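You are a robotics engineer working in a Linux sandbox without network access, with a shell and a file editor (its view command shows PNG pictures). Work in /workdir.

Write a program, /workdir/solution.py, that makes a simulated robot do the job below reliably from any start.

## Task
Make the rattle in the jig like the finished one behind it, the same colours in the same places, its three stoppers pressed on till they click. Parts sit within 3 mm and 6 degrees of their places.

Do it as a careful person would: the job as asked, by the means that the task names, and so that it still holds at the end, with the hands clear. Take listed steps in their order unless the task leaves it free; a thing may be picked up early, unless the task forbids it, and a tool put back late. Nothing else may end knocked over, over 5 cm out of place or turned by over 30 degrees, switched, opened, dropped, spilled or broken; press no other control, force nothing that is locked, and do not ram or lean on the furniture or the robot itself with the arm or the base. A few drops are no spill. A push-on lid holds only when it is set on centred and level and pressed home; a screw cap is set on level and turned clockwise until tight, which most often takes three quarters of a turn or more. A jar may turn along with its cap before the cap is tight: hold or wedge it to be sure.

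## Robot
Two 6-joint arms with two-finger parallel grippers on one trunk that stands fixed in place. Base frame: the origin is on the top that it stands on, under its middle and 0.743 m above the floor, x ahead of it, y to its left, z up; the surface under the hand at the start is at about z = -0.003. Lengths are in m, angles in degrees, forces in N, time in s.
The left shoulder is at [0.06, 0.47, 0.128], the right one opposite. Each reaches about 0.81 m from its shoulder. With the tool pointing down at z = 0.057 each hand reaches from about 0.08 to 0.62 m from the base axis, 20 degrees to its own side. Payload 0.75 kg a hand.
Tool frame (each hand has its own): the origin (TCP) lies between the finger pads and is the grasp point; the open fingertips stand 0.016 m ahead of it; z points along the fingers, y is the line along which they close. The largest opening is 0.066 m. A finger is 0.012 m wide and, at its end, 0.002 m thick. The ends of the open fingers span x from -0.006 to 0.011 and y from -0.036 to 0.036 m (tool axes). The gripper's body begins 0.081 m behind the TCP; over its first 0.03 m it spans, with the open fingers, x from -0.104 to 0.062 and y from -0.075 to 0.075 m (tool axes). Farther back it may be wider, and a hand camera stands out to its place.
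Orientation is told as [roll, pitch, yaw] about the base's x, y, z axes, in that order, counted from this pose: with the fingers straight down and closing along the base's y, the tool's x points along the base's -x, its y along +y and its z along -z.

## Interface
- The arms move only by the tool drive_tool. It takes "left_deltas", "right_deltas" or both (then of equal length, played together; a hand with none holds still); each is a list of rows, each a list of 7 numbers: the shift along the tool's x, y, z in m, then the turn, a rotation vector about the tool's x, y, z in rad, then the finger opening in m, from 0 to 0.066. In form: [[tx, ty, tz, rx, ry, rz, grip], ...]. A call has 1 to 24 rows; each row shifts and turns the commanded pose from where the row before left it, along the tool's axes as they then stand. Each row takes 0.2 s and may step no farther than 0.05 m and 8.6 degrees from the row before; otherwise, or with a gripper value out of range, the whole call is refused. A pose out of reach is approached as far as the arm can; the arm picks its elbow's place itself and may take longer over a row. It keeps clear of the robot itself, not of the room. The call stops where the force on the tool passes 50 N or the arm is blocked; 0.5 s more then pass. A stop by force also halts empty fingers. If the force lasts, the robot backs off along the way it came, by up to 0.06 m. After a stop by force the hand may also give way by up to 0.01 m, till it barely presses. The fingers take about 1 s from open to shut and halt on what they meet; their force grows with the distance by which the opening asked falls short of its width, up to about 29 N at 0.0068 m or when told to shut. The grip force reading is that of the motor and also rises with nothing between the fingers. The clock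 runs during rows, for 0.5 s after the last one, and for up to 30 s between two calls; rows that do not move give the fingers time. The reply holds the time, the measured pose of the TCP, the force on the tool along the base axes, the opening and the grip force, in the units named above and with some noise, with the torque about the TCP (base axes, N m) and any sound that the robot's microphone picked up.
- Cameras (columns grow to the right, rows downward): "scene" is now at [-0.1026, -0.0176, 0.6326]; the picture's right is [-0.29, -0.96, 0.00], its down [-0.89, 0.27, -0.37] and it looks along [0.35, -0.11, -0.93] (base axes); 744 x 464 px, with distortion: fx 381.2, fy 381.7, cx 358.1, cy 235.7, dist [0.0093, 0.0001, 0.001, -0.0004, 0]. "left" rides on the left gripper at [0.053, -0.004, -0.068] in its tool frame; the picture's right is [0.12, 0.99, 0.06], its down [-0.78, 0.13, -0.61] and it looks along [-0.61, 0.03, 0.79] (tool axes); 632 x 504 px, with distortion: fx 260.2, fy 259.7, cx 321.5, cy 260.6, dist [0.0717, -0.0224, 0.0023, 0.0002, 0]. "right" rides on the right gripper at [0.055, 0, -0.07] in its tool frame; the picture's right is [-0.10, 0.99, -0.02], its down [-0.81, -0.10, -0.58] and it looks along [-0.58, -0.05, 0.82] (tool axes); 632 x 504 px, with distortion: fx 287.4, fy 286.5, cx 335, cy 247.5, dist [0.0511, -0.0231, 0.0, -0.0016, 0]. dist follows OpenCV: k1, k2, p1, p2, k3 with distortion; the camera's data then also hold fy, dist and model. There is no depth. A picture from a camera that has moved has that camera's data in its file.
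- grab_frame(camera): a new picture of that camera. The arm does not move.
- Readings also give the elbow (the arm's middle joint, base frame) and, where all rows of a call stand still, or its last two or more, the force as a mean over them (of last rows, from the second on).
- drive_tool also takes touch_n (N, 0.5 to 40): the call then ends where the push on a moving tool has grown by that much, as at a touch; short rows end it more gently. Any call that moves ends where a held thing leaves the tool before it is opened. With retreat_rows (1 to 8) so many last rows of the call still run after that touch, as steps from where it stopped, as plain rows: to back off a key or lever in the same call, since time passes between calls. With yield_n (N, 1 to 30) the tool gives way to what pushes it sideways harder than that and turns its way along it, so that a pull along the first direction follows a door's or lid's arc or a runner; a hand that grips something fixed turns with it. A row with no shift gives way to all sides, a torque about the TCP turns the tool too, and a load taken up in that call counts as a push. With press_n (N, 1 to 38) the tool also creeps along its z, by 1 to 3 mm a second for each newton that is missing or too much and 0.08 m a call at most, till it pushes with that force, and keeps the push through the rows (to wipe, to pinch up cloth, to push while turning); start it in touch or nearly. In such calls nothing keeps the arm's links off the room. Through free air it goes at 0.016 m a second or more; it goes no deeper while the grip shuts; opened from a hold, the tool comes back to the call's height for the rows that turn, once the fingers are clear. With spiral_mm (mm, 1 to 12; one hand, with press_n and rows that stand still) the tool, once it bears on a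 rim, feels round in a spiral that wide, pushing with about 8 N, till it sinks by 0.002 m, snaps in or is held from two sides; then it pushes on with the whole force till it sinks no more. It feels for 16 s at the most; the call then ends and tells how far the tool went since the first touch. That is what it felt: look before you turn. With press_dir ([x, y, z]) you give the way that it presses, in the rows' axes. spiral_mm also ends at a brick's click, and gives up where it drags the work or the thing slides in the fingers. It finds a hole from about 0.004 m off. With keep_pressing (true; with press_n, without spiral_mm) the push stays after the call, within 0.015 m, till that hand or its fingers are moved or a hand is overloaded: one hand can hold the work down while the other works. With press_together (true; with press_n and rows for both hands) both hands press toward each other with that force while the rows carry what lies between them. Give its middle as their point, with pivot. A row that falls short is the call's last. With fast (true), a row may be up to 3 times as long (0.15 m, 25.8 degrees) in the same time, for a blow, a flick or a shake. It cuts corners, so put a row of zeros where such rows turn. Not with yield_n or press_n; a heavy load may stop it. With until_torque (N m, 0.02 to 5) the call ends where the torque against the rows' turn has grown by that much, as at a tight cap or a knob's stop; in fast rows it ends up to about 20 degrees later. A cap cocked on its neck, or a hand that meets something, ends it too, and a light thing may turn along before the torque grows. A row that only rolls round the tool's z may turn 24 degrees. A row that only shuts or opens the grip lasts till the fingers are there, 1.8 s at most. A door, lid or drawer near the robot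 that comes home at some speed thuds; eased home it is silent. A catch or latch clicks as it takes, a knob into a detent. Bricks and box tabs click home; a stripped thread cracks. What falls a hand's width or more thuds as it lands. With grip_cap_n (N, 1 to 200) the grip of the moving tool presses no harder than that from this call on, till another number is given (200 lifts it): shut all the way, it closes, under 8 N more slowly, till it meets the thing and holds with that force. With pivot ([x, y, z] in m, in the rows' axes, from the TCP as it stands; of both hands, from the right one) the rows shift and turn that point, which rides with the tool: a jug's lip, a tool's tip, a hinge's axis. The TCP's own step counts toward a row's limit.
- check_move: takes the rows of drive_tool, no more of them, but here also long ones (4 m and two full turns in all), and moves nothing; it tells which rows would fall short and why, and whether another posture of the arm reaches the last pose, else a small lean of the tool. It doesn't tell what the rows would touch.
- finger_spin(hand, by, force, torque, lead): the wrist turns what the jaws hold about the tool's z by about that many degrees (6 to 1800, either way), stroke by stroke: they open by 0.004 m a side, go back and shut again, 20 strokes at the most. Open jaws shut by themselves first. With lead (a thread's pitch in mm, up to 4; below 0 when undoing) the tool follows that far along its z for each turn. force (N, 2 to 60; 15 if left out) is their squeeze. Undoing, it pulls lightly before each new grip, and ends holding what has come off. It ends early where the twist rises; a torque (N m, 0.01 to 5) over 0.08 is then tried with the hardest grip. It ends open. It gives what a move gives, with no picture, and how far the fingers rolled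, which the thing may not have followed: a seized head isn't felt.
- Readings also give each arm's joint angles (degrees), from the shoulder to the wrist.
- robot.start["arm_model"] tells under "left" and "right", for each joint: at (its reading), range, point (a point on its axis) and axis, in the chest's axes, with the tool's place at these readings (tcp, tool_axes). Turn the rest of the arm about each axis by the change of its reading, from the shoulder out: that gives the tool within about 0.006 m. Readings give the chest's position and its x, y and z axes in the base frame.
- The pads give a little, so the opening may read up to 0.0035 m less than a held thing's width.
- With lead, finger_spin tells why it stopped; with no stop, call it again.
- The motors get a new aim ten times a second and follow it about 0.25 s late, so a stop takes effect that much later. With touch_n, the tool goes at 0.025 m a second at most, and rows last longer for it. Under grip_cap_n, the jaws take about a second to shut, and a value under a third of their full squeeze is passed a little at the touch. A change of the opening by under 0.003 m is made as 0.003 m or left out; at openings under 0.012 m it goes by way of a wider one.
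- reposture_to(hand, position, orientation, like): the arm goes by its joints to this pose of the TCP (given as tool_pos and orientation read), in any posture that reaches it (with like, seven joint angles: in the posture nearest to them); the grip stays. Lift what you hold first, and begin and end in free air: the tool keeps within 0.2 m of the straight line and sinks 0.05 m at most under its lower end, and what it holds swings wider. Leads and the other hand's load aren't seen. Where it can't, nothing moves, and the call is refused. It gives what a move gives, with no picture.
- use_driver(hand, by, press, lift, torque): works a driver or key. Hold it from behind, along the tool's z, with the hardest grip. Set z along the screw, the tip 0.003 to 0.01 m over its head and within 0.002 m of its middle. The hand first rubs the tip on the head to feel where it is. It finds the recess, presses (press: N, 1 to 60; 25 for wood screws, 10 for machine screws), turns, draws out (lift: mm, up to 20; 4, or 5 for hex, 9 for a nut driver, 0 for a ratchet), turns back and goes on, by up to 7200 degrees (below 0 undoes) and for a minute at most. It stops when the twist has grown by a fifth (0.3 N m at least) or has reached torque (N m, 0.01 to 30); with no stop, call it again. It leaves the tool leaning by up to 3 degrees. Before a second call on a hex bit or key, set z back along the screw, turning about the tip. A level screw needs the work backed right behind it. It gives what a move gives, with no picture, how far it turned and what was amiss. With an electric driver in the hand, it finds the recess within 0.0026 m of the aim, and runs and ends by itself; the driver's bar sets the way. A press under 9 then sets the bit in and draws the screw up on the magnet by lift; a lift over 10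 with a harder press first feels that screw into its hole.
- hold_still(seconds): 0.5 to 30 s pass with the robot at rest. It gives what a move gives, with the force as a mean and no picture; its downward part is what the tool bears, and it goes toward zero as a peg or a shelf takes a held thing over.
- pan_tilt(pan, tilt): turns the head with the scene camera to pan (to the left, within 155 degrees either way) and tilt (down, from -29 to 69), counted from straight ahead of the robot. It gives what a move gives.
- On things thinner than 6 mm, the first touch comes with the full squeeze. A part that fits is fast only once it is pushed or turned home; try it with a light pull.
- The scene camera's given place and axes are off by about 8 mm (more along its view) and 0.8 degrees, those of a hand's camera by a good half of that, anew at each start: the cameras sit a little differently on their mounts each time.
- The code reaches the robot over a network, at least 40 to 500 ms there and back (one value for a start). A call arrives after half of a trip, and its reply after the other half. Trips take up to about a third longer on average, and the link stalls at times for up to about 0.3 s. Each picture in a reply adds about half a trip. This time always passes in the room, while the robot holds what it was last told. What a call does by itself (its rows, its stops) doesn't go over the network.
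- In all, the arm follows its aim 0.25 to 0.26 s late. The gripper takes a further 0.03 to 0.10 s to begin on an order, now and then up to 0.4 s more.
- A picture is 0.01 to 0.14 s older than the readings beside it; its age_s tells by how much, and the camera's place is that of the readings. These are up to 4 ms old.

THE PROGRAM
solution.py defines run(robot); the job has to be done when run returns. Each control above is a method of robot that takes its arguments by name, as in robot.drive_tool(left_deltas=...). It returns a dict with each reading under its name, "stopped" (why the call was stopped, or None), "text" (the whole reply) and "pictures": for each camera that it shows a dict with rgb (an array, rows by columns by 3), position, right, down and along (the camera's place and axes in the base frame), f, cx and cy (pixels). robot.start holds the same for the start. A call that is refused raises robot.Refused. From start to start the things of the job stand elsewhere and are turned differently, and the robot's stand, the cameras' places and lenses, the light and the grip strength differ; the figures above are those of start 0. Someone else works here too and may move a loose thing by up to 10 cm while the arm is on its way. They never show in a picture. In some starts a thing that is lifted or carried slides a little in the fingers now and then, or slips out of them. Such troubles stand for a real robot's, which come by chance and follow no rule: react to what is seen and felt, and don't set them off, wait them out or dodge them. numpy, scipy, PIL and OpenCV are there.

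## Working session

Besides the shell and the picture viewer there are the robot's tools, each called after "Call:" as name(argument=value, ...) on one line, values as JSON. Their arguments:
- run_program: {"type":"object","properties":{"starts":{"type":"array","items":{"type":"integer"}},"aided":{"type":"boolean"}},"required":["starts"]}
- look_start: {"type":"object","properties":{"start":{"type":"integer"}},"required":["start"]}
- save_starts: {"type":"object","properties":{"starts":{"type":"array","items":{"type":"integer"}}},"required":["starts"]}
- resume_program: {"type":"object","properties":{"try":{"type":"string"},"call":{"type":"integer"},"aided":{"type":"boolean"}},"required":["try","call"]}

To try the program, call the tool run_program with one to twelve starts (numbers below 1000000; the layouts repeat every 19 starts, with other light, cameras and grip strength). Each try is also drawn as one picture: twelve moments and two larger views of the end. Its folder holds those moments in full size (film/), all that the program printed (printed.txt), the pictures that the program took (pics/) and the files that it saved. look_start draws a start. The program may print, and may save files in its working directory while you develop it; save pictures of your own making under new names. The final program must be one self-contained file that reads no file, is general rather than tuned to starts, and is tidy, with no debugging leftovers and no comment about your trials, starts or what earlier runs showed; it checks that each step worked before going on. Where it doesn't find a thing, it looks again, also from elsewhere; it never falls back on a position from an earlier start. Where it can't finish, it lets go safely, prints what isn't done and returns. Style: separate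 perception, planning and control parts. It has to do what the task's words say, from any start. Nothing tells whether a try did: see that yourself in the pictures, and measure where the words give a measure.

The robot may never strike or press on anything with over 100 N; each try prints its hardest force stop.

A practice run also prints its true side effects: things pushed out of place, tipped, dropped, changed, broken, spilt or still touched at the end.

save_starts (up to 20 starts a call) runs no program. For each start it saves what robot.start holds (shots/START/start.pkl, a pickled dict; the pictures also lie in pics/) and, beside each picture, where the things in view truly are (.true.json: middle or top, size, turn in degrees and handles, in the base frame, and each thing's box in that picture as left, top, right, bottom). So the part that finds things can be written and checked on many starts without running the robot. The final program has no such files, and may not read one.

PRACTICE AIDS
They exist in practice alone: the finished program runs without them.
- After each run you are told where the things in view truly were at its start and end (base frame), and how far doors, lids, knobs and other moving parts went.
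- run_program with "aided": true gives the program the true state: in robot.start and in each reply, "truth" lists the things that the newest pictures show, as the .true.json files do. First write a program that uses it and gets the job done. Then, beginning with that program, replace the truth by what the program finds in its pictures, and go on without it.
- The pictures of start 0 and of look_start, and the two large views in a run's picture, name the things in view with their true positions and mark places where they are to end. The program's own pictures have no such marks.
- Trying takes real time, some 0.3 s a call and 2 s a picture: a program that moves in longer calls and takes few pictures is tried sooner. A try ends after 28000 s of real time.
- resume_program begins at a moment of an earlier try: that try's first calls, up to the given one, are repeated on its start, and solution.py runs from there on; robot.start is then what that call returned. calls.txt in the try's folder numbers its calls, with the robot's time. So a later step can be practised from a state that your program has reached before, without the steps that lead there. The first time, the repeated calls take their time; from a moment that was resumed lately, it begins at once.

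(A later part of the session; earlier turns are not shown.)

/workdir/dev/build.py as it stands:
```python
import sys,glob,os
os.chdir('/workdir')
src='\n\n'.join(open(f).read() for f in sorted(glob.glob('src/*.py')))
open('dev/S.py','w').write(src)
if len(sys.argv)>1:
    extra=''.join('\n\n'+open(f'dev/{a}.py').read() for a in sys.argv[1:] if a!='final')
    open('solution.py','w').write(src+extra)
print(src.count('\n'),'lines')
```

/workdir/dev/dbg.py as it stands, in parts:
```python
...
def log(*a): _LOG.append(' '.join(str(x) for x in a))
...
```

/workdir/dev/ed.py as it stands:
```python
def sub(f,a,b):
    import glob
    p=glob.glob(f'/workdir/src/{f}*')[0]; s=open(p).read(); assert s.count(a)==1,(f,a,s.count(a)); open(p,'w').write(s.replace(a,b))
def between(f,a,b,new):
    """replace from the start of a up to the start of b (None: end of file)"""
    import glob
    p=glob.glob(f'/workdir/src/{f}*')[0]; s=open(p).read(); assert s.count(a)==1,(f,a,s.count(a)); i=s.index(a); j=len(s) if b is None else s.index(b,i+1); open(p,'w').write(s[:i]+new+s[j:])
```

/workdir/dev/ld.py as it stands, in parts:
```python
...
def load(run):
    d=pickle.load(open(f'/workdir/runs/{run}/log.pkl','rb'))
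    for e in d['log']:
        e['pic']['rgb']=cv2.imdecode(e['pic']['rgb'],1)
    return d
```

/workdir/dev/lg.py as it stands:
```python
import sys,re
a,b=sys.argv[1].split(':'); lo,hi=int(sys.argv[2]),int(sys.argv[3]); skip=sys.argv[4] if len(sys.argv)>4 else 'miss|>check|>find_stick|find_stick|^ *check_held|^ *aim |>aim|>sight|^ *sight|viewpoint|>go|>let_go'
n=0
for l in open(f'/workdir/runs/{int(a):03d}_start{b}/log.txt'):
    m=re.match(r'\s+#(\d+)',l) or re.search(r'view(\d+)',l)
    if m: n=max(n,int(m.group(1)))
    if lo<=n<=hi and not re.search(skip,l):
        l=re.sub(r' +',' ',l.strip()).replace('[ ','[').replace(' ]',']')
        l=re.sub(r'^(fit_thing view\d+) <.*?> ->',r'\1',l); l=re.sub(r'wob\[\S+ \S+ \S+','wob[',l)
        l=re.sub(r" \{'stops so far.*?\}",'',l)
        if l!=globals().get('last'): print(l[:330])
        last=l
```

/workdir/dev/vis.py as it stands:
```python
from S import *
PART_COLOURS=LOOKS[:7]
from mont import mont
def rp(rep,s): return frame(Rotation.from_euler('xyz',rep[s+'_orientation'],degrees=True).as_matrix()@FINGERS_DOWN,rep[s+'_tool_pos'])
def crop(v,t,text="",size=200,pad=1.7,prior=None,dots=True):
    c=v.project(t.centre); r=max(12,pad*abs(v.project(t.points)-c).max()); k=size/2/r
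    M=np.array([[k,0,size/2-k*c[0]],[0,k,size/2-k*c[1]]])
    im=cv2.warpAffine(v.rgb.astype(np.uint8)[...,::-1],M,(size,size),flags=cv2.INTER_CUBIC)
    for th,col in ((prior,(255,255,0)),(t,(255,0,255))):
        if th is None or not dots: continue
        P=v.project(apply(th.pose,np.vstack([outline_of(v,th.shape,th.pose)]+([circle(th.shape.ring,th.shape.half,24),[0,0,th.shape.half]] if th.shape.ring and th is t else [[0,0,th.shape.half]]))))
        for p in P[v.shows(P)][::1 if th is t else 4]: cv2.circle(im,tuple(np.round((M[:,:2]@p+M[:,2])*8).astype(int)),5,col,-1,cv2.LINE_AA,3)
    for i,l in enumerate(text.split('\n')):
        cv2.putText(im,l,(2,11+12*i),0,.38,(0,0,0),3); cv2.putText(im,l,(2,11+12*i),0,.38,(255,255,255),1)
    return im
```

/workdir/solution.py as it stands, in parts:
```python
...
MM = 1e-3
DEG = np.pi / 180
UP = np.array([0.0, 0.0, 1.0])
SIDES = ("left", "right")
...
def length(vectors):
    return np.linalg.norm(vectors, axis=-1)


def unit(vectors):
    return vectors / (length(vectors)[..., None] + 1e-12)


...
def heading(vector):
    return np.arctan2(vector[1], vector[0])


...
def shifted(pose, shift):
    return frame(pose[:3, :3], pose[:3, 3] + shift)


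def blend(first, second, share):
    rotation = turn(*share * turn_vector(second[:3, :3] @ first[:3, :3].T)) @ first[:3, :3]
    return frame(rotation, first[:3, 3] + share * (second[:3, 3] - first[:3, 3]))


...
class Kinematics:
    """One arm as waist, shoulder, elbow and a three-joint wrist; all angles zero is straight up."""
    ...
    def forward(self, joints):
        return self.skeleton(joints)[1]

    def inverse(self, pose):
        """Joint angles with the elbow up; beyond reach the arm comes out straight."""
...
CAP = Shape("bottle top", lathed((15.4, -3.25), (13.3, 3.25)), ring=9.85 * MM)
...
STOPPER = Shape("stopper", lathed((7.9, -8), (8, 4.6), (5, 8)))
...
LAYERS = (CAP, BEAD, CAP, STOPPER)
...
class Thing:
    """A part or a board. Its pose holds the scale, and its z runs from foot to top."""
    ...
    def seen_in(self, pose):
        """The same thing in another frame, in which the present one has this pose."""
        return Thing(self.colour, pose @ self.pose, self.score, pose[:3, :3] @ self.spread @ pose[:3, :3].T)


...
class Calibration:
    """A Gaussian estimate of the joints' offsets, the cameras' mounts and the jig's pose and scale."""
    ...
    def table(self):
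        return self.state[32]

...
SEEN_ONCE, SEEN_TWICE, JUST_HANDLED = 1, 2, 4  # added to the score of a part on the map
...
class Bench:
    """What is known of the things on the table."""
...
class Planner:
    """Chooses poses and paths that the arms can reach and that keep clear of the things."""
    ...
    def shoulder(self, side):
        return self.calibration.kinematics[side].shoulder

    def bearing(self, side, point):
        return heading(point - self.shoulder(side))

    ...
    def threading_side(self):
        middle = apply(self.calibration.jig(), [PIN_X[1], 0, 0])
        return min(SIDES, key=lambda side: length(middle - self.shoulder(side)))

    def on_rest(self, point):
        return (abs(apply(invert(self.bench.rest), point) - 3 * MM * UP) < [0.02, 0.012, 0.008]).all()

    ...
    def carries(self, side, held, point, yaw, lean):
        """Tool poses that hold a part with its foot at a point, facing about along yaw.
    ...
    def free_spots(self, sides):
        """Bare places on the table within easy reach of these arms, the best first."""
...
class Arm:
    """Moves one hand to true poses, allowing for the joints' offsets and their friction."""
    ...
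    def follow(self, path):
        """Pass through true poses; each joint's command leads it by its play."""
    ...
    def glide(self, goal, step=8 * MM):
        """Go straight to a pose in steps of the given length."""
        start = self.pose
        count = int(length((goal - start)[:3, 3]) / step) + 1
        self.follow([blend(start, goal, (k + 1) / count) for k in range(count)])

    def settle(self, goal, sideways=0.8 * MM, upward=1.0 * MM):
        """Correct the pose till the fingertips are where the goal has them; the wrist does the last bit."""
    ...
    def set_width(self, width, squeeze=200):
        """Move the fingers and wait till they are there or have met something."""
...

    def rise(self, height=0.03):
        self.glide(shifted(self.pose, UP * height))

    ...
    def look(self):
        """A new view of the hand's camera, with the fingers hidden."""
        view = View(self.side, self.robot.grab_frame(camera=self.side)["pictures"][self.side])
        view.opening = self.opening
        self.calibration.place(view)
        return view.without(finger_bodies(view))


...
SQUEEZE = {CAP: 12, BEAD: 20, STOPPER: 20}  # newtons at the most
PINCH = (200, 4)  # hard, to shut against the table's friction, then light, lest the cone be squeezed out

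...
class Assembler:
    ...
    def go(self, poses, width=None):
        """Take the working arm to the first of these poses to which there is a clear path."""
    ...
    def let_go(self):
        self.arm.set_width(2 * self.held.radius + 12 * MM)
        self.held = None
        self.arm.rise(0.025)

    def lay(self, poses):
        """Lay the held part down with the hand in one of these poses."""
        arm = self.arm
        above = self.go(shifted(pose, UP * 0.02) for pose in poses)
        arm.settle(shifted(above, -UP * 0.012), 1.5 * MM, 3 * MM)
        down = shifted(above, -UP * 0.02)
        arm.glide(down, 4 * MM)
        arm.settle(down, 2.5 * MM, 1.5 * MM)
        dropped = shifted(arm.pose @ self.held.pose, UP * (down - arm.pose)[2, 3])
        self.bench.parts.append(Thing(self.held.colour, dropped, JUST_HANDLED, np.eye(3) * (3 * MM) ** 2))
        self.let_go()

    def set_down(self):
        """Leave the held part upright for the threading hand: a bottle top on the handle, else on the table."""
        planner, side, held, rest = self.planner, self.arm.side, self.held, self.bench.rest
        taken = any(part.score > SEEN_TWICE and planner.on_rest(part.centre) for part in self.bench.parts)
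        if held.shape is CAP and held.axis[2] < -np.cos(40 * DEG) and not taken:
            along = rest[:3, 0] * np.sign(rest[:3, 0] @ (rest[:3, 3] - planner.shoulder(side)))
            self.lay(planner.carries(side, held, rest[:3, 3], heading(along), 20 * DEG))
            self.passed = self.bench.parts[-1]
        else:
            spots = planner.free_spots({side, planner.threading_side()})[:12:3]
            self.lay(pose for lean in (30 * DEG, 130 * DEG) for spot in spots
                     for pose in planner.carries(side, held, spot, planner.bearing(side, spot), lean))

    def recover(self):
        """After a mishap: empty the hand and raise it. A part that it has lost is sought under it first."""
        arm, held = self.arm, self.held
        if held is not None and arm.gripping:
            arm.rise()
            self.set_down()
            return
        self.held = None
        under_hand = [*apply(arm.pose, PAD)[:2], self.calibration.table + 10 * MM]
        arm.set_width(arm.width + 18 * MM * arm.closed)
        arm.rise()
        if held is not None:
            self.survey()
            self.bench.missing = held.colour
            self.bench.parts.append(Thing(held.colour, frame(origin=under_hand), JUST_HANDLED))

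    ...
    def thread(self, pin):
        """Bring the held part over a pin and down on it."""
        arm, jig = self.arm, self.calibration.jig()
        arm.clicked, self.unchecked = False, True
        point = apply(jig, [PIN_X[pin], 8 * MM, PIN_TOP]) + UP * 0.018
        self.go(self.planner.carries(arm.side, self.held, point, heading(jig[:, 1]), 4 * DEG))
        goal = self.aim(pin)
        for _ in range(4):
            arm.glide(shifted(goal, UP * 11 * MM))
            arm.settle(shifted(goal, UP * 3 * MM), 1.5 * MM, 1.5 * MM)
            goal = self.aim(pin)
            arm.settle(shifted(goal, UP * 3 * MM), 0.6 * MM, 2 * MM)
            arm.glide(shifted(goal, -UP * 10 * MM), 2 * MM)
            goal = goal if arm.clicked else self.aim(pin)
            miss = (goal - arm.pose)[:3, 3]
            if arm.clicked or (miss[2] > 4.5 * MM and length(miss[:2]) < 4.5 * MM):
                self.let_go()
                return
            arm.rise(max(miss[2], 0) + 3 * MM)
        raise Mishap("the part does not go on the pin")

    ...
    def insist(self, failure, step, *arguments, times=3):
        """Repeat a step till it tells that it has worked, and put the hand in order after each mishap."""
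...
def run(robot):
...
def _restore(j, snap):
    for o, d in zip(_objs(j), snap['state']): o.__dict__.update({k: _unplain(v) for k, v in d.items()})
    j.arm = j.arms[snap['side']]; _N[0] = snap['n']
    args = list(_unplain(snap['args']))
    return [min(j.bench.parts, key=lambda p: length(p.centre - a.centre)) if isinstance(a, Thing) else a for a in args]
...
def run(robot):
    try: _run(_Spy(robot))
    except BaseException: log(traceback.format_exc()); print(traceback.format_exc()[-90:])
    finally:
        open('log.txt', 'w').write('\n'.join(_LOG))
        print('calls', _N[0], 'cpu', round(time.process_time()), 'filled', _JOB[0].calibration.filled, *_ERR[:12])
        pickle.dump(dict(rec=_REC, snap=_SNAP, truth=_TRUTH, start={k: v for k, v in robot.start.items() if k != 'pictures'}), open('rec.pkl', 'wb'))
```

View /workdir/dev/v.png

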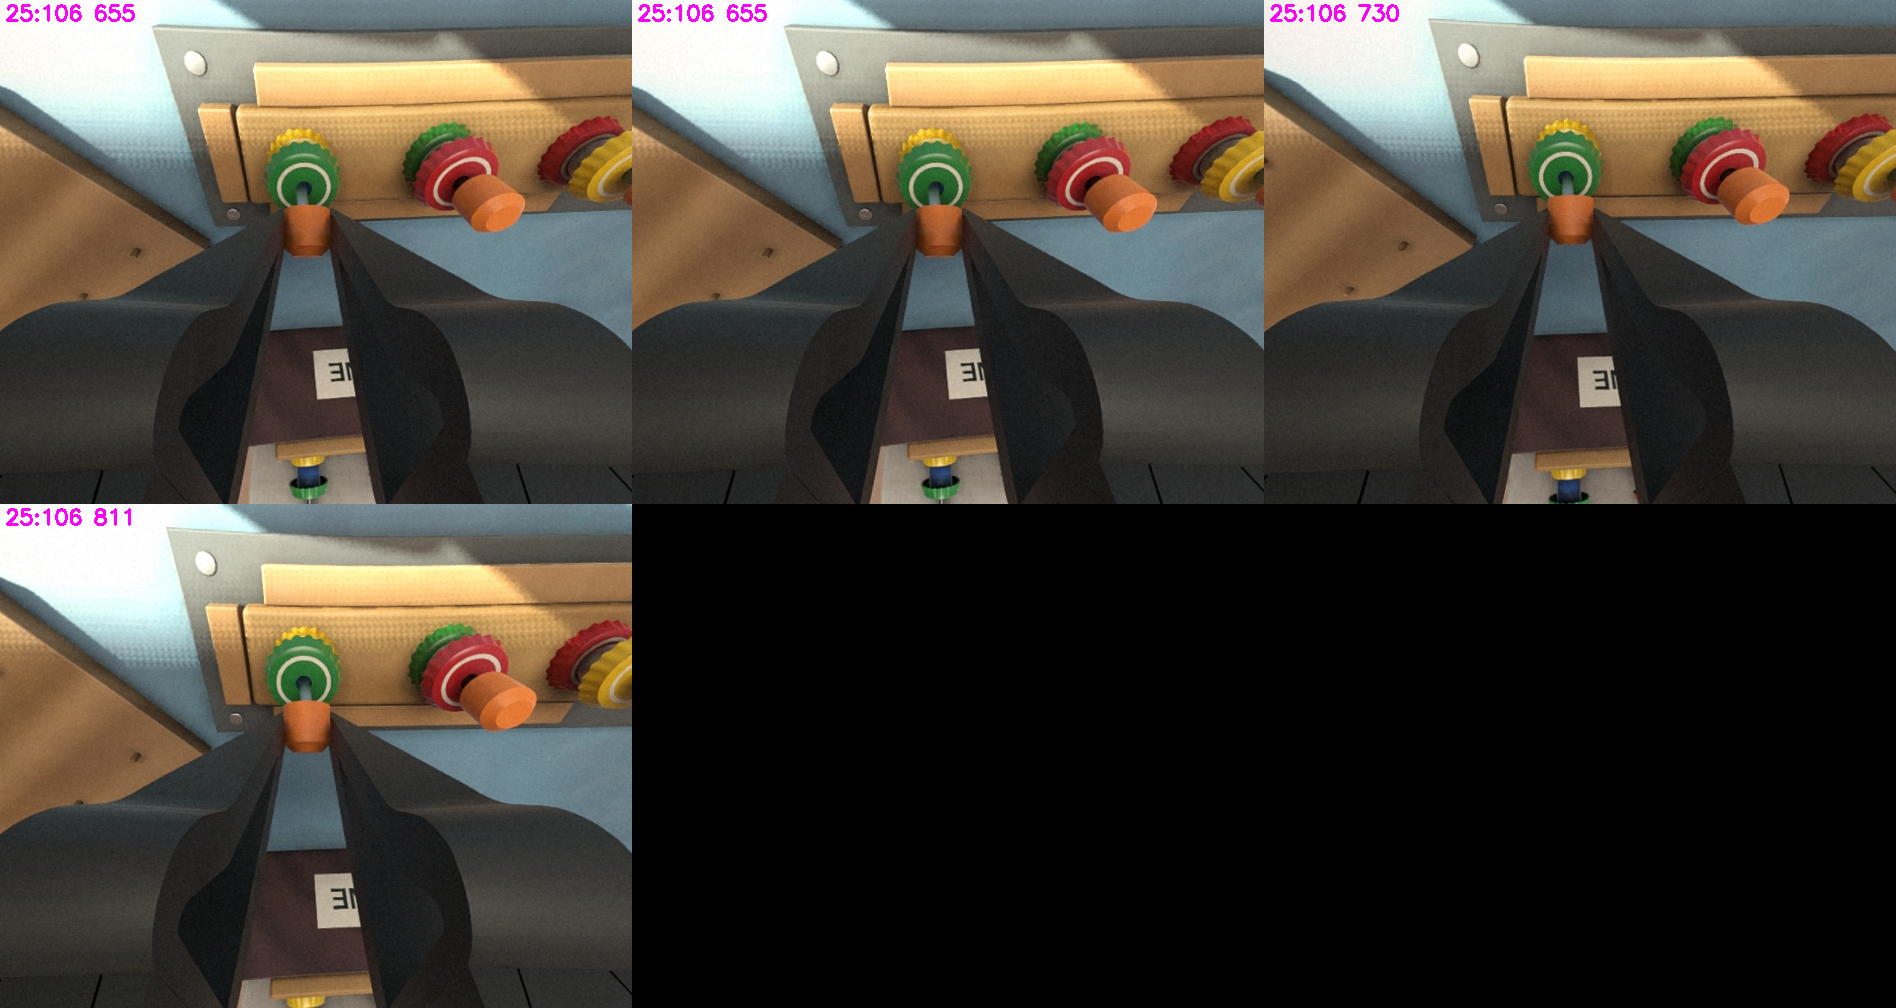

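```bash
cd /workdir && cat dev/fits.py dev/rec.py; python3 dev/lg.py 25:106 625 648 | cut -c1-170 | grep -v '^#' ; cd dev && python3 fits.py 25:106 636 656
```

```text
from rec import *
import sys
lo,hi=(int(sys.argv[2]),int(sys.argv[3])) if len(sys.argv)>3 else (0,1e9); want=sys.argv[4] if len(sys.argv)>4 else ''
ims=[]
for r in sys.argv[1].split(','):
  for e in recs(r,('locate_part',) if want=='loc' else ('fit_thing',),lo,hi):
    v=e['args'][0]; t=e['out']
    if want=='loc': ims.append(crop(v,t or Thing(e['args'][1],frame(origin=e['args'][2])),f"#{v.n} {e['args'][1]} {t and round(t.score,2)}",160)); continue
    if (t.colour=='wood')!=(want=='examine') or ('read_pattern' in e['ctx'] and not want) or (want and want not in e['ctx']+[t.colour]): continue
    d=(t.centre-e['args'][1].centre)@v.tool[:3,:3]*1e3
    ims.append(crop(v,t,f"#{v.n} {e['ctx'][-1]} q{t.score:.2f}\n{d[0]:.1f} {d[1]:.1f} {d[2]:.1f} tilt{np.degrees(np.arccos(t.axis[2])):.1f}",prior=e['args'][1]))
cv2.imwrite('v.png',mont(ims[:72],min(9,len(ims))))
from vis import *
import pickle,glob
def rundir(r):
    a,b=r.split(':'); return f'/workdir/runs/{int(a):03d}_start{b}'
_c={}
import functools
@functools.cache
def picmap(r):
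    calls=[int(l.split()[0]) for l in open(rundir(r)+'/calls.txt') if 'grab_frame' in l]
    files=sorted((f for f in glob.glob(rundir(r)+'/pics/*.png') if '/000_' not in f),key=lambda f:int(f.split('/')[-1].split('_')[0]))
    if len(calls)!=len(files): print('pics',len(files),'grabs',len(calls))
    return dict(zip(calls,files))
def picfile(r,n): return picmap(r)[n]
def mkview(r,d):
    v=object.__new__(View); v.__dict__.update(d); v.hidden=cv2.imdecode(d['hidden'],0); f=picfile(r,d['n'])
    if f not in _c:
        if len(_c)>20: _c.clear()
        _c[f]=(cv2.imread(f)[...,::-1].astype(np.float32),{})
    v.rgb,v.cache=_c[f]; return v
def full(r,x):
    if isinstance(x,dict) and 'focal' in x: return mkview(r,x)
    if isinstance(x,tuple) and len(x) in (3,4) and isinstance(x[0],str): return Thing(*x)
    return x
@functools.cache
def raw(r): return pickle.load(open(rundir(r)+'/rec.pkl','rb'))
def recs(r,names=None,lo=0,hi=1e9):
    for e in raw(r)['rec']:
        if (names is None or e['name'] in names) and lo<=e['args'][0]['n']<=hi:
            yield dict(e,args=[full(r,x) for x in e['args']],out=full(r,e['out']))
def mkcal(r,pre):
    st=raw(r)['start']; c=object.__new__(Calibration); c.__dict__.update(pre); c.kinematics={s:Kinematics(st['arm_model'][s],st['chest position']) for s in SIDES}; return c
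fit_thing view626 <orange [263.5 -186.6 74.3] ax[4.3 0.5 57.1] q1.00> 30/30 sw0.48 0.0s
held <orange [3.6 0. 9.4] ax[-8.4 0.5 -56.7] q1.00>
learn_from_jig view626 -> [254.3 -74.6 -1.8]y-85t[0. 0.] 165/192 wob[ 0.1 0.1 -0.1 0.3 1.4 0.3] tab-1.6 s1.022 0.1s
aim-pose [1.7 1.1 -3.6]
fit_thing view631 <orange [268.5 -182.6 70.1] ax[5. -1.4 57.1] q0.83> 25/28 sw0.23 0.0s
fit_thing view631 <orange [268.4 -182.6 70.1] ax[3.4 -1.4 57.2] q0.83> 25/28 sw0.29 0.0s
fit_thing view631 <sunlit orange [268.4 -182.6 70.1] ax[3.4 -1.4 57.2] q0.83> 25/28 sw0.29 0.0s
held <orange [3.2 0.1 8.9] ax[-10. -0. -56.4] q0.83>
learn_from_jig view631 -> [254.1 -74. -1.6]y-85t[0.1 0.1] 171/201 wob[ 0. 0.2 0.2 -0.3 1.4 0.3] tab-1.6 s1.022 0.1s
aim-pose [-3.6 -2.7 1.]
fit_thing view636 <orange [264.2 -185.5 74.3] ax[5.9 -1.4 57.] q0.83> 25/29 sw0.12 0.0s
fit_thing view636 <orange [264.2 -185.5 74.3] ax[5.9 -1.4 57.] q0.80> 24/29 sw0.12 0.0s
fit_thing view636 <sunlit orange [264.2 -185.5 74.3] ax[5.9 -1.4 57.] q0.80> 24/29 sw0.12 0.0s
held <orange [3.2 0. 8.9] ax[-11. 0.2 -56.2] q0.83>
learn_from_jig view636 -> [254.2 -73.9 -1.6]y-85t[0. 0.1] 173/195 wob[ 0.1 0.1 0. -0.4 1.4 0.3] tab-1.6 s1.023 0.1s
aim-pose [1.1 0.2 -3.2]
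fit_thing view640 <orange [268.4 -182.3 67.4] ax[1. -2.9 57.2] q0.50> 15/28 sw-0.29 0.0s
fit_thing view640 <sunlit orange [268.3 -182.3 67.5] ax[-0.1 -3. 57.2] q0.50> 15/28 sw-0.23 0.0s
fit_thing view640 <sunlit orange [268.3 -182.3 67.5] ax[-0.2 -2.9 57.2] q0.53> 16/28 sw-0.23 0.0s
held <orange [2.6 0.1 9.] ax[-5.9 -0.1 -57.] q0.53>
learn_from_jig view640 -> [254. -73.2 -1.9]y-85t[0. 0.1] 169/188 wob[ -0. -0. -0.1 -1. 1.4 0.3] tab-1.6 s1.023 0.1s
aim-pose [-4.1 -2.2 3.3]
fit_thing view645 <orange [265.5 -184.8 72.3] ax[-3.8 -2.8 57.1] q0.60> 18/27 sw-0.21 0.0s
fit_thing view645 <sunlit orange [265.6 -184.7 72.2] ax[-3.5 -3. 57.1] q0.57> 17/27 sw-0.27 0.0s
fit_thing view645 <sunlit orange [265.6 -184.7 72.2] ax[-3.7 -3.1 57.1] q0.57> 17/27 sw-0.25 0.0s
held <orange [2.5 0.1 9.3] ax[-2.3 0.2 -57.3] q0.60>
learn_from_jig view645 -> [254. -72.8 -1.6]y-85t[0. 0.1] 174/186 wob[ 0.1 -0.1 0. -1.2 1.4 0.2] tab-1.6 s1.022 0.1s
aim-pose [-1.9 0.6 -1.5]
```

View /workdir/dev/v.png

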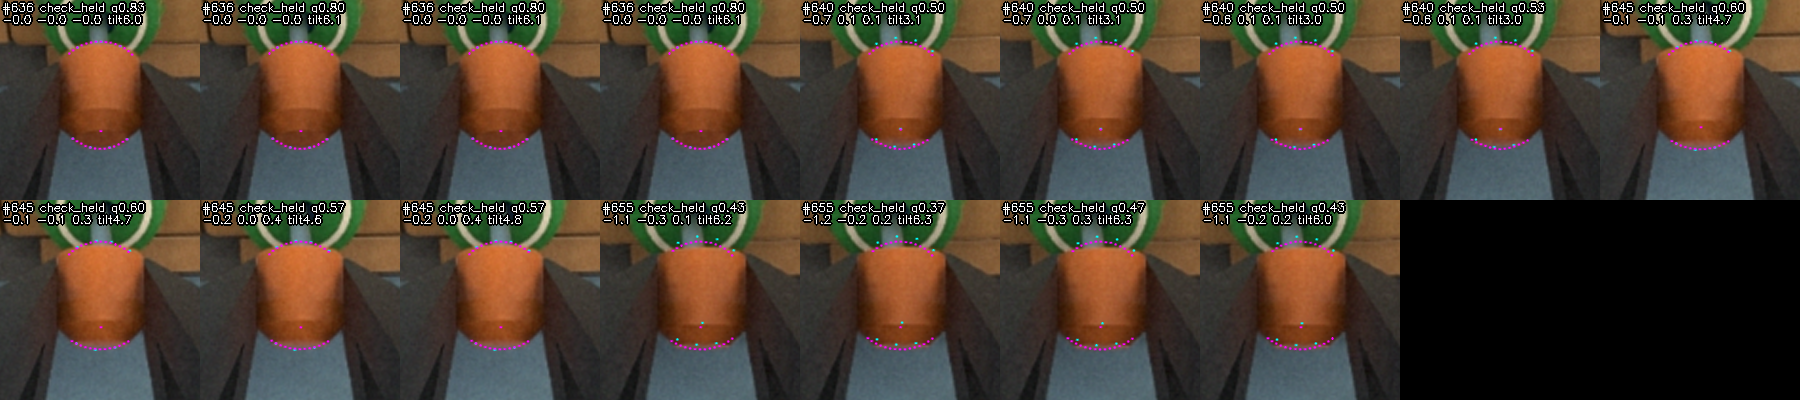

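```bash
cd /workdir && python3 dev/lg.py 25:106 618 641 'fit_thing|learn|>check|>find_stick|find_stick|^ *check_held|^ *aim |>aim|>go' | cut -c1-150
```

```text
#618 t809 r n1 [262.6 -187.7 84.7] [-0.8, -2.2, 2.9] F [-0.2, 1.5, 0.2] w9.4>15.6/17.7
miss [-1.6 -0.6 0.1] dq*10 [-0.2 -0.6 0.4 3.8 3.3 -2.1] lag [1. 3. 1. 1. 1. -1.]
#619 t809 r n1 [264. -188.3 84.7] [-1.0, -2.6, 3.0] F [1.1, 1.8, 2.5] w9.4>15.6/17.2
miss [-0.2 -1.2 -0.1] dq*10 [0.1 0. 0.1 -1.6 3. -0.2] lag [1. 3. 1. -1. -1. 1.]
#620 t810 r n1 [264.3 -187.4 84.8] [-0.9, -2.7, 2.9] F [0.3, -0.1, 2.4] w9.4>15.6/17.5
miss [0.1 -0.3 0.1] dq*10 [0.5 0.7 -1.1 -1.7 2.2 2.3] lag [1. 3. 1. 1. -1. -1.]
#621 t812 r n7 [269.2 -184.3 81.2] [0.5, -3.5, 2.4] F [2.3, 1.5, 14.8] w9.4>15.6/18.0
miss [4.9 2.8 8.7] dq*10 [-3.5 -9.2 -6.4 -1. -1.4 0.2] lag [-1. 3. 1. 1. -1. -1.]
held <orange [3.4 0.1 10.] ax[-3.4 0.4 -57.2] q0.93>
aim-pose [-4.7 -3.1 0.3]
#623 t813 r n1 [268.4 -184.9 81.4] [0.4, -3.3, 2.3] F [2.0, 0.5, -4.3] w9.4>15.6/17.4
miss [-0.8 -0.6 -3.1] dq*10 [-0. 2.4 3.6 1. -3.9 0.8] lag [-1. -3. -1. 1. 1. -1.]
#624 t814 r n2 [262.8 -186.9 88.6] [0.0, -3.0, 2.8] F [2.5, 1.7, -8.0] w9.4>15.6/17.4
miss [-1.7 0.5 -3.9] dq*10 [2.3 6.4 -0.1 1.2 0.6 -1.9] lag [1. -3. -1. -1. 1. 1.]
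#625 t815 r n1 [263.9 -188.3 84.3] [0.3, -3.6, 2.6] F [6.1, 9.7, 0.6] w9.4>15.6/16.7
miss [-0.6 -0.8 -0.2] dq*10 [1.2 -1.1 1.9 -2.3 0.2 0.4] lag [-1. -1.3 1. -1. -1. 1.]
held <orange [3.6 0. 9.4] ax[-8.4 0.5 -56.7] q1.00>
aim-pose [1.7 1.1 -3.6]
#627 t816 r n1 [265.5 -188.4 84.2] [0.5, -3.7, 2.4] F [2.4, 4.8, 0.3] w9.4>15.6/18.0
miss [0. -1.1 -0.2] dq*10 [-2.5 0.3 -0.1 3.1 2.5 -2.2] lag [-1. -1.3 1. -1. -1. 1.]
#628 t817 r n1 [265.9 -187.9 84.2] [0.6, -3.8, 2.4] F [2.3, 2.5, -0.3] w9.4>15.6/17.2
miss [0.3 -0.6 -0.] dq*10 [0. 0.3 -0.3 -2. 1.3 1.] lag [-1. -1.3 1. 1. -1. -1.]
#629 t818 r n1 [265.7 -186.9 84.2] [0.8, -3.9, 2.4] F [2.6, 2.5, -0.2] w9.4>15.6/17.5
miss [0.1 0.4 0.] dq*10 [1. -0.1 0.2 -1.6 -1.3 1.8] lag [-1. -1.3 1. 1. -1. -1.]
#630 t820 r n7 [268.7 -184.5 79.5] [1.7, -4.6, 2.5] F [0.0, -0.8, 17.2] w9.4>15.6/16.9
miss [3.1 2.7 8.9] dq*10 [-2. -11.4 -3.7 0.7 -2.2 -2.4] lag [-0.1 3. 1. -1. -1. 0.5]
held <orange [3.2 0.1 8.9] ax[-10. -0. -56.4] q0.83>
aim-pose [-3.6 -2.7 1.]
#632 t821 r n1 [266.7 -186.3 79.3] [1.2, -4.1, 2.5] F [1.1, 1.4, -1.8] w9.4>15.6/17.6
miss [-2. -1.8 -4.2] dq*10 [0.5 3.4 4.3 1. -0.7 0.5] lag [-0.1 -3. -1. 1. 1. -1.]
#633 t822 r n2 [264.7 -187.9 85.9] [1.1, -4.1, 2.6] F [0.3, -0.3, -9.6] w9.4>15.6/16.9
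miss [-0.4 -0.7 -5.6] dq*10 [-0.3 7.9 1.5 0.4 -1.7 -0.8] lag [1. -3. -1. -1. 1. 1.]
#634 t823 r n1 [264.7 -186. 85.8] [1.5, -4.4, 2.5] F [9.8, 11.6, 0.1] w9.4>15.6/17.5
miss [-0.4 1.2 2.3] dq*10 [1.5 0.7 -6.1 0.6 8.3 1.] lag [1. -3. 1. -1. -1. 1.]
#635 t824 r n1 [264.2 -187.4 83.4] [2.0, -4.7, 2.5] F [7.0, 11.6, -0.2] w9.4>15.6/16.9
miss [-0.9 -0.2 -0.] dq*10 [0.5 -2.9 3.9 1. -4. 0.] lag [-1. -3. 1. -1. -1. -1.]
held <orange [3.2 0. 8.9] ax[-11. 0.2 -56.2] q0.83>
aim-pose [1.1 0.2 -3.2]
#637 t825 r n1 [265.4 -188.1 83.6] [1.8, -5.0, 2.2] F [8.5, 10.8, -0.7] w9.4>15.6/17.4
miss [0.2 -0.9 0.1] dq*10 [-0.1 0. -0.3 -2. 2.5 3.8] lag [-1. -3. 1. -1. -1. 1.]
#638 t826 r n1 [265.3 -187.3 83.5] [2.0, -4.9, 2.1] F [5.1, 10.0, -0.9] w9.4>15.6/17.2
miss [0.1 -0.1 -0.1] dq*10 [-0.2 0.5 -0.5 0.1 0.9 0.7] lag [-1. -3. 1. 1. -1. -1.]
#639 t828 r n7 [267.6 -184.7 76.9] [2.8, -5.7, 2.6] F [0.4, -0.3, 19.9] w9.4>15.6/17.7
miss [2.3 2.5 6.7] dq*10 [0.9 -7.8 -3.7 -3.7 -0.8 1.] lag [-1. 3. 1. 1. -1. -1.]
held <orange [2.6 0.1 9.] ax[-5.9 -0.1 -57.] q0.53>
aim-pose [-4.1 -2.2 3.3]
#641 t829 r n1 [265.9 -186.3 77.7] [2.3, -5.0, 2.6] F [-1.5, -3.1, -8.4] w9.4>15.4/17.6
miss [-1.7 -1.6 -5.5] dq*10 [-0.7 5.8 3.8 3. -1.5 -1.5] lag [-1. -3. -1. 1. 1. -1.]
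```

```bash
cd /workdir && cat > dev/th.py <<'E'
# descents per thread
import sys,re,glob,collections
C=collections.defaultdict(list)
for r in sys.argv[1:]:
  for d in sorted(glob.glob(f'/workdir/runs/{int(r):03d}_start*')):
    try: L=open(d+'/log.txt').read()
    except: continue
    for seg in L.split('>thread')[1:]:
        seg=re.split(r'>let_go|!! ',seg); ok=seg[0]
        aims=re.findall(r'aim-pose \[(.*?)\]',ok); col=re.search(r'held <(\w+)',ok); n=re.search(r'#(\d+)',ok)
        if not col: continue
        k={'orange':'stopper','red':'cap','green':'cap','yellow':'cap'}.get(col.group(1),'bead')
        C[k].append(len(aims)//2)
        if len(aims)>3: print(d.split('/')[-1],n.group(1),col.group(1),'pin',ok.split()[0],[re.sub(' +',' ',a.strip()) for a in aims[1:]][:6])
for k,v in C.items(): print(k,collections.Counter(v))
E
python3 dev/th.py 20 21 22 25
```

```text
020_start7 501 orange pin 0 ['0.6 1.3 -3.2', '-0.3 0.2 3.', '0.6 0.6 -3.1', '-0.2 0.5 7.4']
021_start1 603 orange pin 1 ['1.1 0.3 -2.', '4.1 -1.2 3.8', '-2.5 -1.1 -3.6', '5. -1.4 2.8', '-3.9 -0.7 -4.2', '-7.8 -0.3 6.8']
021_start10 581 orange pin 1 ['0.7 0.3 -3.5', '-3.9 0.7 3.9', '2.5 -0.3 -2.9', '-3.9 -0. 2.5', '2.2 0.5 -4.2', '3. 1.8 -1.7']
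021_start11 354 blue pin 2 ['-0.1 1.2 -2.', '-0.2 -0.8 2.6', '1.1 0.5 -2.1', '0.7 -0.9 7.6']
022_start10 508 orange pin 1 ['-1.5 -0.3 -4.', '-1.6 1.1 2.', '0.8 0.4 -2.5', '-1.3 0.9 6.3']
025_start106 547 orange pin 1 ['0.9 -0.9 -4.1', '-2.7 -6.6 -1.1', '0.5 0.5 -4.3', '0.1 -0.3 6.7']
025_start106 608 orange pin 2 ['1. -0. -3.3', '-4.7 -3.1 0.3', '1.7 1.1 -3.6', '-3.6 -2.7 1.', '1.1 0.2 -3.2', '-4.1 -2.2 3.3']
025_start106 710 orange pin 2 ['-0.4 -0.2 -3.6', '-4.8 -0.9 2.6', '1.5 -0.6 -3.']
025_start106 793 orange pin 2 ['0.8 0.6 -3.1', '-2.4 -2.5 0.7', '0.7 -0.3 -5.1']
025_start106 860 orange pin 2 ['1. 0.1 -3.', '-5.4 -2.5 2.8', '-0.2 -0.2 -3.4', '-0.8 -0. 4.8']
025_start4 484 orange pin 0 ['-0.6 0.6 -1.9', '-0.6 -0.3 4.1', '0.5 -1.4 -3.9']
cap Counter({1: 176})
bead Counter({1: 87, 2: 1})
stopper Counter({1: 76, 2: 7, 4: 2, 3: 1, 0: 1})
```

```bash
cd /workdir && cat > dev/th2.py <<'E'
# error budget of threading, in hand frame (fwd, left)
import sys,re,glob,collections,numpy as np
np.set_printoptions(precision=2,suppress=True,linewidth=200)
C=collections.defaultdict(list); f=lambda s:np.array(s.split(),float)
for r in sys.argv[1:]:
  for d in sorted(glob.glob(f'/workdir/runs/{int(r):03d}_start*')):
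    try: L=open(d+'/log.txt').read()
    except: continue
    for seg in L.split('>thread')[1:]:
        ok=re.split(r'>let_go|!! ',seg)[0]
        parts=re.split(r'aim-pose \[(.*?)\]',ok); col=re.search(r'held <(\w+)',ok)
        if not col or len(parts)<7: continue
        k={'orange':'stopper','red':'cap','green':'cap','yellow':'cap'}.get(col.group(1),'bead')
        yaw=np.radians(float(re.search(r'go -> .*?\]y(-?\d+)',ok).group(1))); R=np.array([[np.cos(yaw),np.sin(yaw),0],[-np.sin(yaw),np.cos(yaw),0],[0,0,1]])
        ms=re.findall(r'miss \[(.*?)\]',parts[4]); a2=f(parts[3])
        before=f(ms[-2]) if len(ms)>1 else -a2-[0,0,3]
        held=re.findall(r'held <\w+ \[(.*?)\] ax\[(.*?)\]',ok)
        row=np.r_[len(parts)==7,R@a2,R@before,R@f(ms[-1]),R@f(parts[5]),f(held[1][0])[[0,2]],f(held[1][1])[:2],(f(held[2][0])-f(held[1][0]))[[0,2]],(f(held[2][1])-f(held[1][1]))[0]]
        C[k].append(row)
        if not row[0]: print(d[-11:],k,row[1:].round(1))
print('cols: aim2(3) before(3) endmiss(3) aim3(3) heldxz ax(2) dheld(3)')
for k,v in C.items():
    v=np.array(v); v=v[v[:,0]==1][:,1:]; print(k,len(v),'\n mean',v.mean(0),'\n std ',v.std(0))
E
python3 dev/th2.py 20 21 22 25
```

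```text
/020_start7 stopper [ 0.7  1.2 -3.2 -0.2 -0.2 -0.2  0.3 -0.2  7.2 -0.3  0.2  3.   3.7 10.7 -1.5 -0.   0.   0.   0.2]
/021_start1 stopper [ 1.1  0.4 -2.   0.2  0.4  0.  -0.8  0.3  4.   4.2 -1.   3.8  2.4 11.8 -0.5 -1.2  2.8 -2.1 -4.9]
021_start10 stopper [-0.7 -0.3 -3.5  0.4 -0.1 -1.3 -0.5  0.7  3.9  3.9 -0.7  3.9  3.2 10.8 -1.3  0.   2.4 -2.  -5.1]
021_start11 bead [ 0.   1.2 -2.  -0.2 -0.1 -0.1  2.   0.6  5.7 -0.3 -0.8  2.6  2.5  9.1 -0.4  0.1  0.4 -1.3 -7.1]
022_start10 stopper [ 1.5  0.3 -4.   0.2 -0.1 -0.1 -1.3  0.8  8.   1.6 -1.1  2.   2.4 10.3 -1.7  0.9 -0.1  0.1  0.2]
25_start106 stopper [ 0.8 -1.  -4.1  0.   0.3  0.7  3.1  5.1 11.1 -3.3 -6.3 -1.1  3.1 11.6 -1.3  0.9  0.3 -0.2 -0.4]
25_start106 stopper [ 1.  -0.1 -3.3  0.1 -0.3  0.1  5.1  2.4  8.7 -5.  -2.7  0.3  2.9 11.2 -1.8  0.   0.5 -1.2 -1.6]
25_start106 stopper [-0.4 -0.2 -3.6  0.4  0.2  0.6  5.2  0.   7.1 -4.9 -0.5  2.6  3.6 12.8 -1.7 -0.2  0.7 -0.3 -3. ]
25_start106 stopper [ 0.8  0.5 -3.1 -0.1  0.2  0.9  3.1  1.6  8.1 -2.6 -2.3  0.7  4.2 11.8 -1.   0.   0.6 -1.4 -2.3]
25_start106 stopper [ 1.   0.  -3.   0.2 -0.1 -1.2  5.2  1.4  6.3 -5.6 -2.   2.8  2.  10.9 -1.2 -0.2  0.  -1.2 -0.8]
/025_start4 stopper [-0.6  0.6 -1.9 -0.4  0.3 -1.5  0.7  1.   5.9 -0.6 -0.3  4.1  1.7 10.7 -0.3  2.7 -0.2 -0.3  0.2]
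cols: aim2(3) before(3) endmiss(3) aim3(3) heldxz ax(2) dheld(3)
cap 176 
 mean [ 0.3   0.14 -2.91 -0.03 -0.02 -0.1   0.22  0.26  0.88 -0.3  -0.27  9.14  2.32  9.09 -1.11  0.16 -0.01  0.    0.07] 
 std  [0.59 0.54 0.72 0.31 0.28 0.67 0.79 0.71 1.35 0.72 0.68 1.34 1.25 2.03 2.46 1.86 0.05 0.06 0.31]
bead 87 
 mean [ 0.18 -0.15 -3.25 -0.02  0.01 -0.18  0.1   0.23  1.19  0.27 -0.02  8.94  2.86 10.59  1.4   0.28 -0.01  0.    0.1 ] 
 std  [0.61 0.67 0.94 0.3  0.41 0.87 0.72 0.76 1.32 0.56 0.66 1.42 0.92 1.02 4.49 1.35 0.23 0.23 0.98]
stopper 70 
 mean [ 0.25  0.07 -3.2  -0.05 -0.04 -0.19  0.03  0.32  3.22  0.08 -0.21  6.78  2.45 10.89 -0.59  0.23  0.01 -0.06 -0.17] 
 std  [0.62 0.6  0.95 0.33 0.33 0.92 0.58 0.48 0.62 0.54 0.41 0.64 0.84 0.96 1.64 0.93 0.24 0.23 0.71]
```

```bash
cd /workdir && grep -E "aim-pose|>thread|>let_go" runs/025_start106/log.txt | sed -E 's/ +/ /g; s/aim-pose//' | tr -d '\n' | sed 's/>thread/\n/g' | cut -c1-150 | head -12; echo; grep -E "learn_from_jig view" runs/025_start106/log.txt | sed -E 's/ +/ /g' | awk 'NR%6==0' | cut -c1-140; cat dev/ed.py
```

```text
 >let_go  
 0  [ -8.2 -2.8 -28.9]  [ 0.2 -1. -2.4]  [-0.9 -1. 8.3] >let_go  >let_go  
 1  [ -7.6 -2.4 -30.3]  [ 0.1 -0.1 -3.9]  [ 0.5 -0. 11.2] >let_go  >let_go  
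 2  [ -7.9 -3.9 -26.1]  [ 0.8 1. -2.7]  [-1.3 -1.6 7.6] >let_go  
 0  [ -5.8 4.3 -14.9]  [ 0.7 0.6 -1.9]  [ 0.4 -0.5 5.7] >let_go  
 1  [ -8.6 0.5 -17. ]  [-0.1 -1.3 -2.2]  [-0.4 -0.5 8.2] >let_go  
 2  [-10.7 -2.5 -20.7]  [ 0.9 0.5 -2.1]  [-0.3 -0.8 9.3] >let_go  >let_go  
 0  [ -6. 1.3 -28.9]  [-0.2 -0.1 -2.2]  [ 0.5 -0.9 9.4] >let_go  >let_go  
 1  [ -5.3 -1.2 -30.8]  [-1.1 -0.3 -2.8]  [-1.3 -0.9 6.6] >let_go  >let_go  
 2  [ -4.6 2.9 -27.7]  [ 0.1 0.3 -3.2]  [-0.2 -1.4 9.7] >let_go  
 0  [ -5.2 3.6 -15.6]  [-0.8 1.1 -2.4]  [ 0.2 -0.2 7.4] >let_go  
 1  [ -8.2 0.7 -19.1]  [ 0.9 -0.9 -4.1]  [-2.7 -6.6 -1.1]  [ 0.5 0.5 -4.3]  [ 0.1 -0.3 6.7] >let_go  

def sub(f,a,b):
    import glob
    p=glob.glob(f'/workdir/src/{f}*')[0]; s=open(p).read(); assert s.count(a)==1,(f,a,s.count(a)); open(p,'w').write(s.replace(a,b))
def between(f,a,b,new):
    """replace from the start of a up to the start of b (None: end of file)"""
    import glob
    p=glob.glob(f'/workdir/src/{f}*')[0]; s=open(p).read(); assert s.count(a)==1,(f,a,s.count(a)); i=s.index(a); j=len(s) if b is None else s.index(b,i+1); open(p,'w').write(s[:i]+new+s[j:])
```

```bash
cd /workdir && ls dev; grep -l _restore dev/*.py; cat dev/res.py 2>/dev/null | head -30; python3 dev/lg.py 25:105 376 392 | cut -c1-150
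```

```text
S.py
ba0.py
ba1.py
ba_007_start14.pkl
ba_007_start19.pkl
ba_007_start3.pkl
ba_007_start4.pkl
bad.py
base.py
bm.py
build.py
cols.pkl
dbg.py
ed.py
er.py
err1.py
exp1.py
exp2.py
exp3.py
exp4.py
exp5.py
fing.py
fits.py
fr.py
hard.pkl
jf.py
layouts.pkl
ld.py
lg.py
m0.png
m1.png
m2.png
m3.png
m4.png
mont.py
mv.py
p2.py
pics.py
plot.py
pr.py
pr2.py
rec.py
rp.py
st.py
t1.py
t10.py
t11.py
t12.py
t13.py
t14.py
t15.py
t16.py
t17.py
t18.py
t19.py
t2.py
t20.py
t21.py
t22.py
t23.py
t24.py
t25.py
t26.py
t27.py
t28.py
t29.py
t3.py
t30.py
t31.py
t32.py
t33.py
t4.py
t5.py
t6.py
t7.py
t8.py
t9.py
th.py
th2.py
v.png
vis.py
dev/dbg.py
#376 t737 l n11 [212.3 44.2 100.1] [-1.9, -3.7, -152.0] F [2.6, -7.0, 4.6] w66.0>65.5/0.0
go -> [211.2 39.3 101.8]y-152t[0. 0.] 0.0s
locate_part view375 yellow [247.1 31.6 15.7] -> <yellow [244.1 29.9 5.8] ax[0.5 -0.2 -57.3] q0.99> 63/64 sw-0.27 0.2s
fit_thing view377 <yellow [243.4 30. 4.1] ax[0.5 -0.5 -57.3] q1.00> 64/64 sw-0.06 0.0s
inspect -> [<yellow [243.4 30. 4.1] ax[0.5 -0.5 -57.3] q2.99>] 2.1s
find -> <yellow [243.4 30. 4.1] ax[0.5 -0.5 -57.3] q4.00> 8.8s
>pick <yellow [243.4 30. 4.1] ax[0.5 -0.5 -57.3] q4.00>
>approach <yellow [243.4 30. 4.1] ax[0.5 -0.5 -57.3] q4.00>
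#378 t743 l n11 [253.6 37.4 53.3] [-1.4, -36.7, -103.3] F [1.4, -2.7, 4.4] w43.5>43.7/0.0
go -> [244.9 35.5 39.5]y-105t[-8.3 -30.9] 0.1s
approach -> <grasp [244.9 35.5 17.5]y-105t[-8.3 -30.9] w43 c23.2> 0.5s
fit_thing view379 <yellow [243.4 29.2 4.7] ax[-0.3 0.6 -57.3] q0.98> 63/64 sw-0.50 0.0s
#380 t745 l n1 [254.4 39. 35.5] [-1.8, -36.1, -102.5] F [3.2, -1.8, 4.0] w43.5>43.7/0.1
#381 t747 l n4 [254.7 39.1 23.6] [-1.7, -36.3, -102.5] F [0.9, 3.5, 11.8] w43.5>43.0/0.0
fit_thing view382 <yellow [243.4 28.7 4.4] ax[-0.3 1.4 -57.3] q0.98> 63/64 sw-0.21 0.0s
#383 t748 l n1 [255.6 38.7 23.5] [-1.1, -36.4, -103.0] F [-1.8, 12.4, 14.8] w43.5>44.4/2.4
#384 t750 l n1 [255.7 38.6 23.3] [-1.7, -36.1, -102.0] F [-6.6, 18.4, 12.9] w43.5>43.9/1.1
#385 t751 l n1 [255.7 38.3 23.5] [-1.1, -36.4, -103.1] F [-5.3, 20.1, 16.6] w43.5>43.9/1.3
fit_thing view386 <yellow [243.3 28.4 4.4] ax[-0.4 1.5 -57.3] q1.00> 64/64 sw-0.10 0.0s
fit_thing view387 <yellow [243.3 28.4 4.4] ax[-0.4 1.8 -57.3] q0.98> 63/64 sw0.00 0.0s
fit_thing view388 <yellow [243.2 28.3 4.3] ax[-0.4 1.7 -57.3] q1.00> 64/64 sw-0.01 0.0s
straddled yellow [0. -1.6 0.3] ax [33.5 -1.3 46.4]
#389 t756 l n3 [254.4 35.1 23.3] [-1.6, -36.5, -102.6] F [-4.0, 11.6, 11.6] w22.5>29.5/10.2 {'grip_cap_n': 12}
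#390 t758 l n3 [254.4 35.1 23.3] [-1.6, -36.5, -102.6] F [-5.5, 11.2, 11.4] w22.5>29.5/10.8 {'grip_cap_n': 12}
#391 t760 l n4 [248.7 38.2 44.1] [-2.3, -35.7, -102.5] F [-0.2, 1.0, -8.0] w22.5>29.5/9.7
fit_thing view392 <yellow [239.2 30.6 25.8] ax[-0.2 2.7 -57.2] q1.00> 47/47 sw-0.29 0.0s
held <yellow [4.7 0.1 14.3] ax[33.7 -0.5 46.3] q1.00>
>set_down
>lay
```

```bash
cd /workdir && cat > dev/res.py <<'E'
# build solution.py that resumes from a 'mount' snapshot: res.py RUN first_call [parts]
import sys,pickle,base64,subprocess,zlib
a,b=sys.argv[1].split(':'); n=int(sys.argv[2]); parts=int(sys.argv[3]) if len(sys.argv)>3 else 1
snap=next(s for s in pickle.load(open(f'/workdir/runs/{int(a):03d}_start{b}/rec.pkl','rb'))['snap'] if s['name']=='mount' and s['n']>=n)
subprocess.run(['python3','/workdir/dev/build.py','dbg'])
open('/workdir/solution.py','a').write(f'''
import base64, zlib
_S = pickle.loads(zlib.decompress(base64.b64decode({base64.b64encode(zlib.compress(pickle.dumps(snap)))!r})))
_ST = pickle.loads(zlib.decompress(base64.b64decode({base64.b64encode(zlib.compress(pickle.dumps(pickle.load(open(f'/workdir/runs/{int(a):03d}_start{b}/rec.pkl','rb'))['start'])))!r})))
def _ainit(self, robot):
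    kinematics = {{side: Kinematics(_ST["arm_model"][side], _ST["chest position"]) for side in SIDES}}
    self.robot = robot; self.calibration = Calibration(kinematics, None); self.bench = Bench(self.calibration); self.planner = Planner(self.bench)
    robot.start = _ST; self.arms = {{side: Arm(robot, side, self.calibration) for side in SIDES}}; _JOB.append(self); _restore(self, _S)
Assembler.__init__ = _ainit
def _assemble(self):
    todo = [(l, p) for l, p in itertools.product(range(4), range(3)) if self.calibration.filled[p] <= l][:{parts}]
    for layer, pin in todo:
        self.insist("part failed", self.mount, self.pattern[pin][layer], pin, times=8); self.bench.missing = None
        if LAYERS[layer] is STOPPER: self.insist("no click", self.press_home, pin, times=6)
Assembler.assemble = _assemble
''')
print('resume at call',snap['n'],snap['args'])
E
cd dev && python3 - <<'E'
from ed import *
sub('50','''    def rise(self, height=0.03):''','''    def nodded(self, pose, rise):
        """A pose raised by the shoulder joint alone."""
        reach = length((pose[:3, 3] - self.kinematics.shoulder)[:2])
        return self.kinematics.forward(self.kinematics.inverse(pose) - np.eye(6)[1] * rise / reach)

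    def dip(self, entry, depth):
        """Go down exactly through a pose. Till then only the shoulder moves, as each joint that slips strays a little."""
        height = np.clip((self.pose - entry)[2, 3], 2.5 * MM, 5 * MM)
        self.settle(self.nodded(entry, height), 0.5 * MM, 1.5 * MM)
        nods = [self.nodded(self.pose, -drop) for drop in np.arange(2 * MM, height + 5 * MM, 2 * MM)]
        self.follow(nods + [blend(nods[-1], shifted(entry, -UP * depth), (k + 1) / 3) for k in range(3)])

    def rise(self, height=0.03):''')
sub('60','''            arm.settle(shifted(goal, UP * 3 * MM), 0.6 * MM, 2 * MM)
            arm.glide(shifted(goal, -UP * 10 * MM), 2 * MM)
''','''            arm.dip(goal, 10 * MM)
''')
between('60','    def lay(self, poses):','    def recover(self):','''    def lay(self, poses):
        """Lay the held part down with the hand in one of these poses."""
        arm, held = self.arm, self.held
        down = shifted(self.go(shifted(pose, UP * 0.02) for pose in poses), -UP * 0.02)
        arm.settle(shifted(down, UP * 8 * MM), 1.5 * MM, 3 * MM)
        axis = held.seen_in(down).axis
        if held.shape is CAP and axis[2] < 0.5:  # dragged on its edge in a light grip, it swings top side up
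            arm.set_width(arm.width, LIGHT_GRIP)
            down = shifted(down, -unit(axis * [1, 1, 0]) * 22 * MM)
        arm.glide(down, 4 * MM)
        arm.settle(down, 2.5 * MM, 1.5 * MM)
        dropped = shifted(arm.pose @ held.pose, UP * (down - arm.pose)[2, 3])
        self.bench.parts.append(Thing(held.colour, dropped, JUST_HANDLED, np.eye(3) * (3 * MM) ** 2))
        arm.look()
        self.let_go()

    def set_down(self):
        """Leave the held part upright for the threading hand: a bottle top on the handle, else on the table."""
        planner, side, held, rest = self.planner, self.arm.side, self.held, self.bench.rest
        taken = any(part.score > SEEN_TWICE and planner.on_rest(part.centre) for part in self.bench.parts)
        if held.shape is CAP and held.axis[2] < -np.cos(40 * DEG) and not taken:
            along = rest[:3, 0] * np.sign(rest[:3, 0] @ (rest[:3, 3] - planner.shoulder(side)))
            self.lay(planner.carries(side, held, rest[:3, 3], heading(along), 20 * DEG))
            self.passed = self.bench.parts[-1]
        else:
            sunk = UP * 7 * MM * (held.shape is CAP and held.axis[2] > 0.5)
            spots = planner.free_spots({side, planner.threading_side()})[:12:3]
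            self.lay(pose for lean in (30 * DEG, 130 * DEG) for spot in spots
                     for pose in planner.carries(side, held, spot - sunk, planner.bearing(side, spot), lean))

''')
sub('60','''PINCH = (200, 4)  #''','''LIGHT_GRIP = 3
PINCH = (200, 4)  #''')
E
cd .. && python3 dev/res.py 25:105 393
```

```text
1764 lines
resume at call 399 ('yellow', 0)
```

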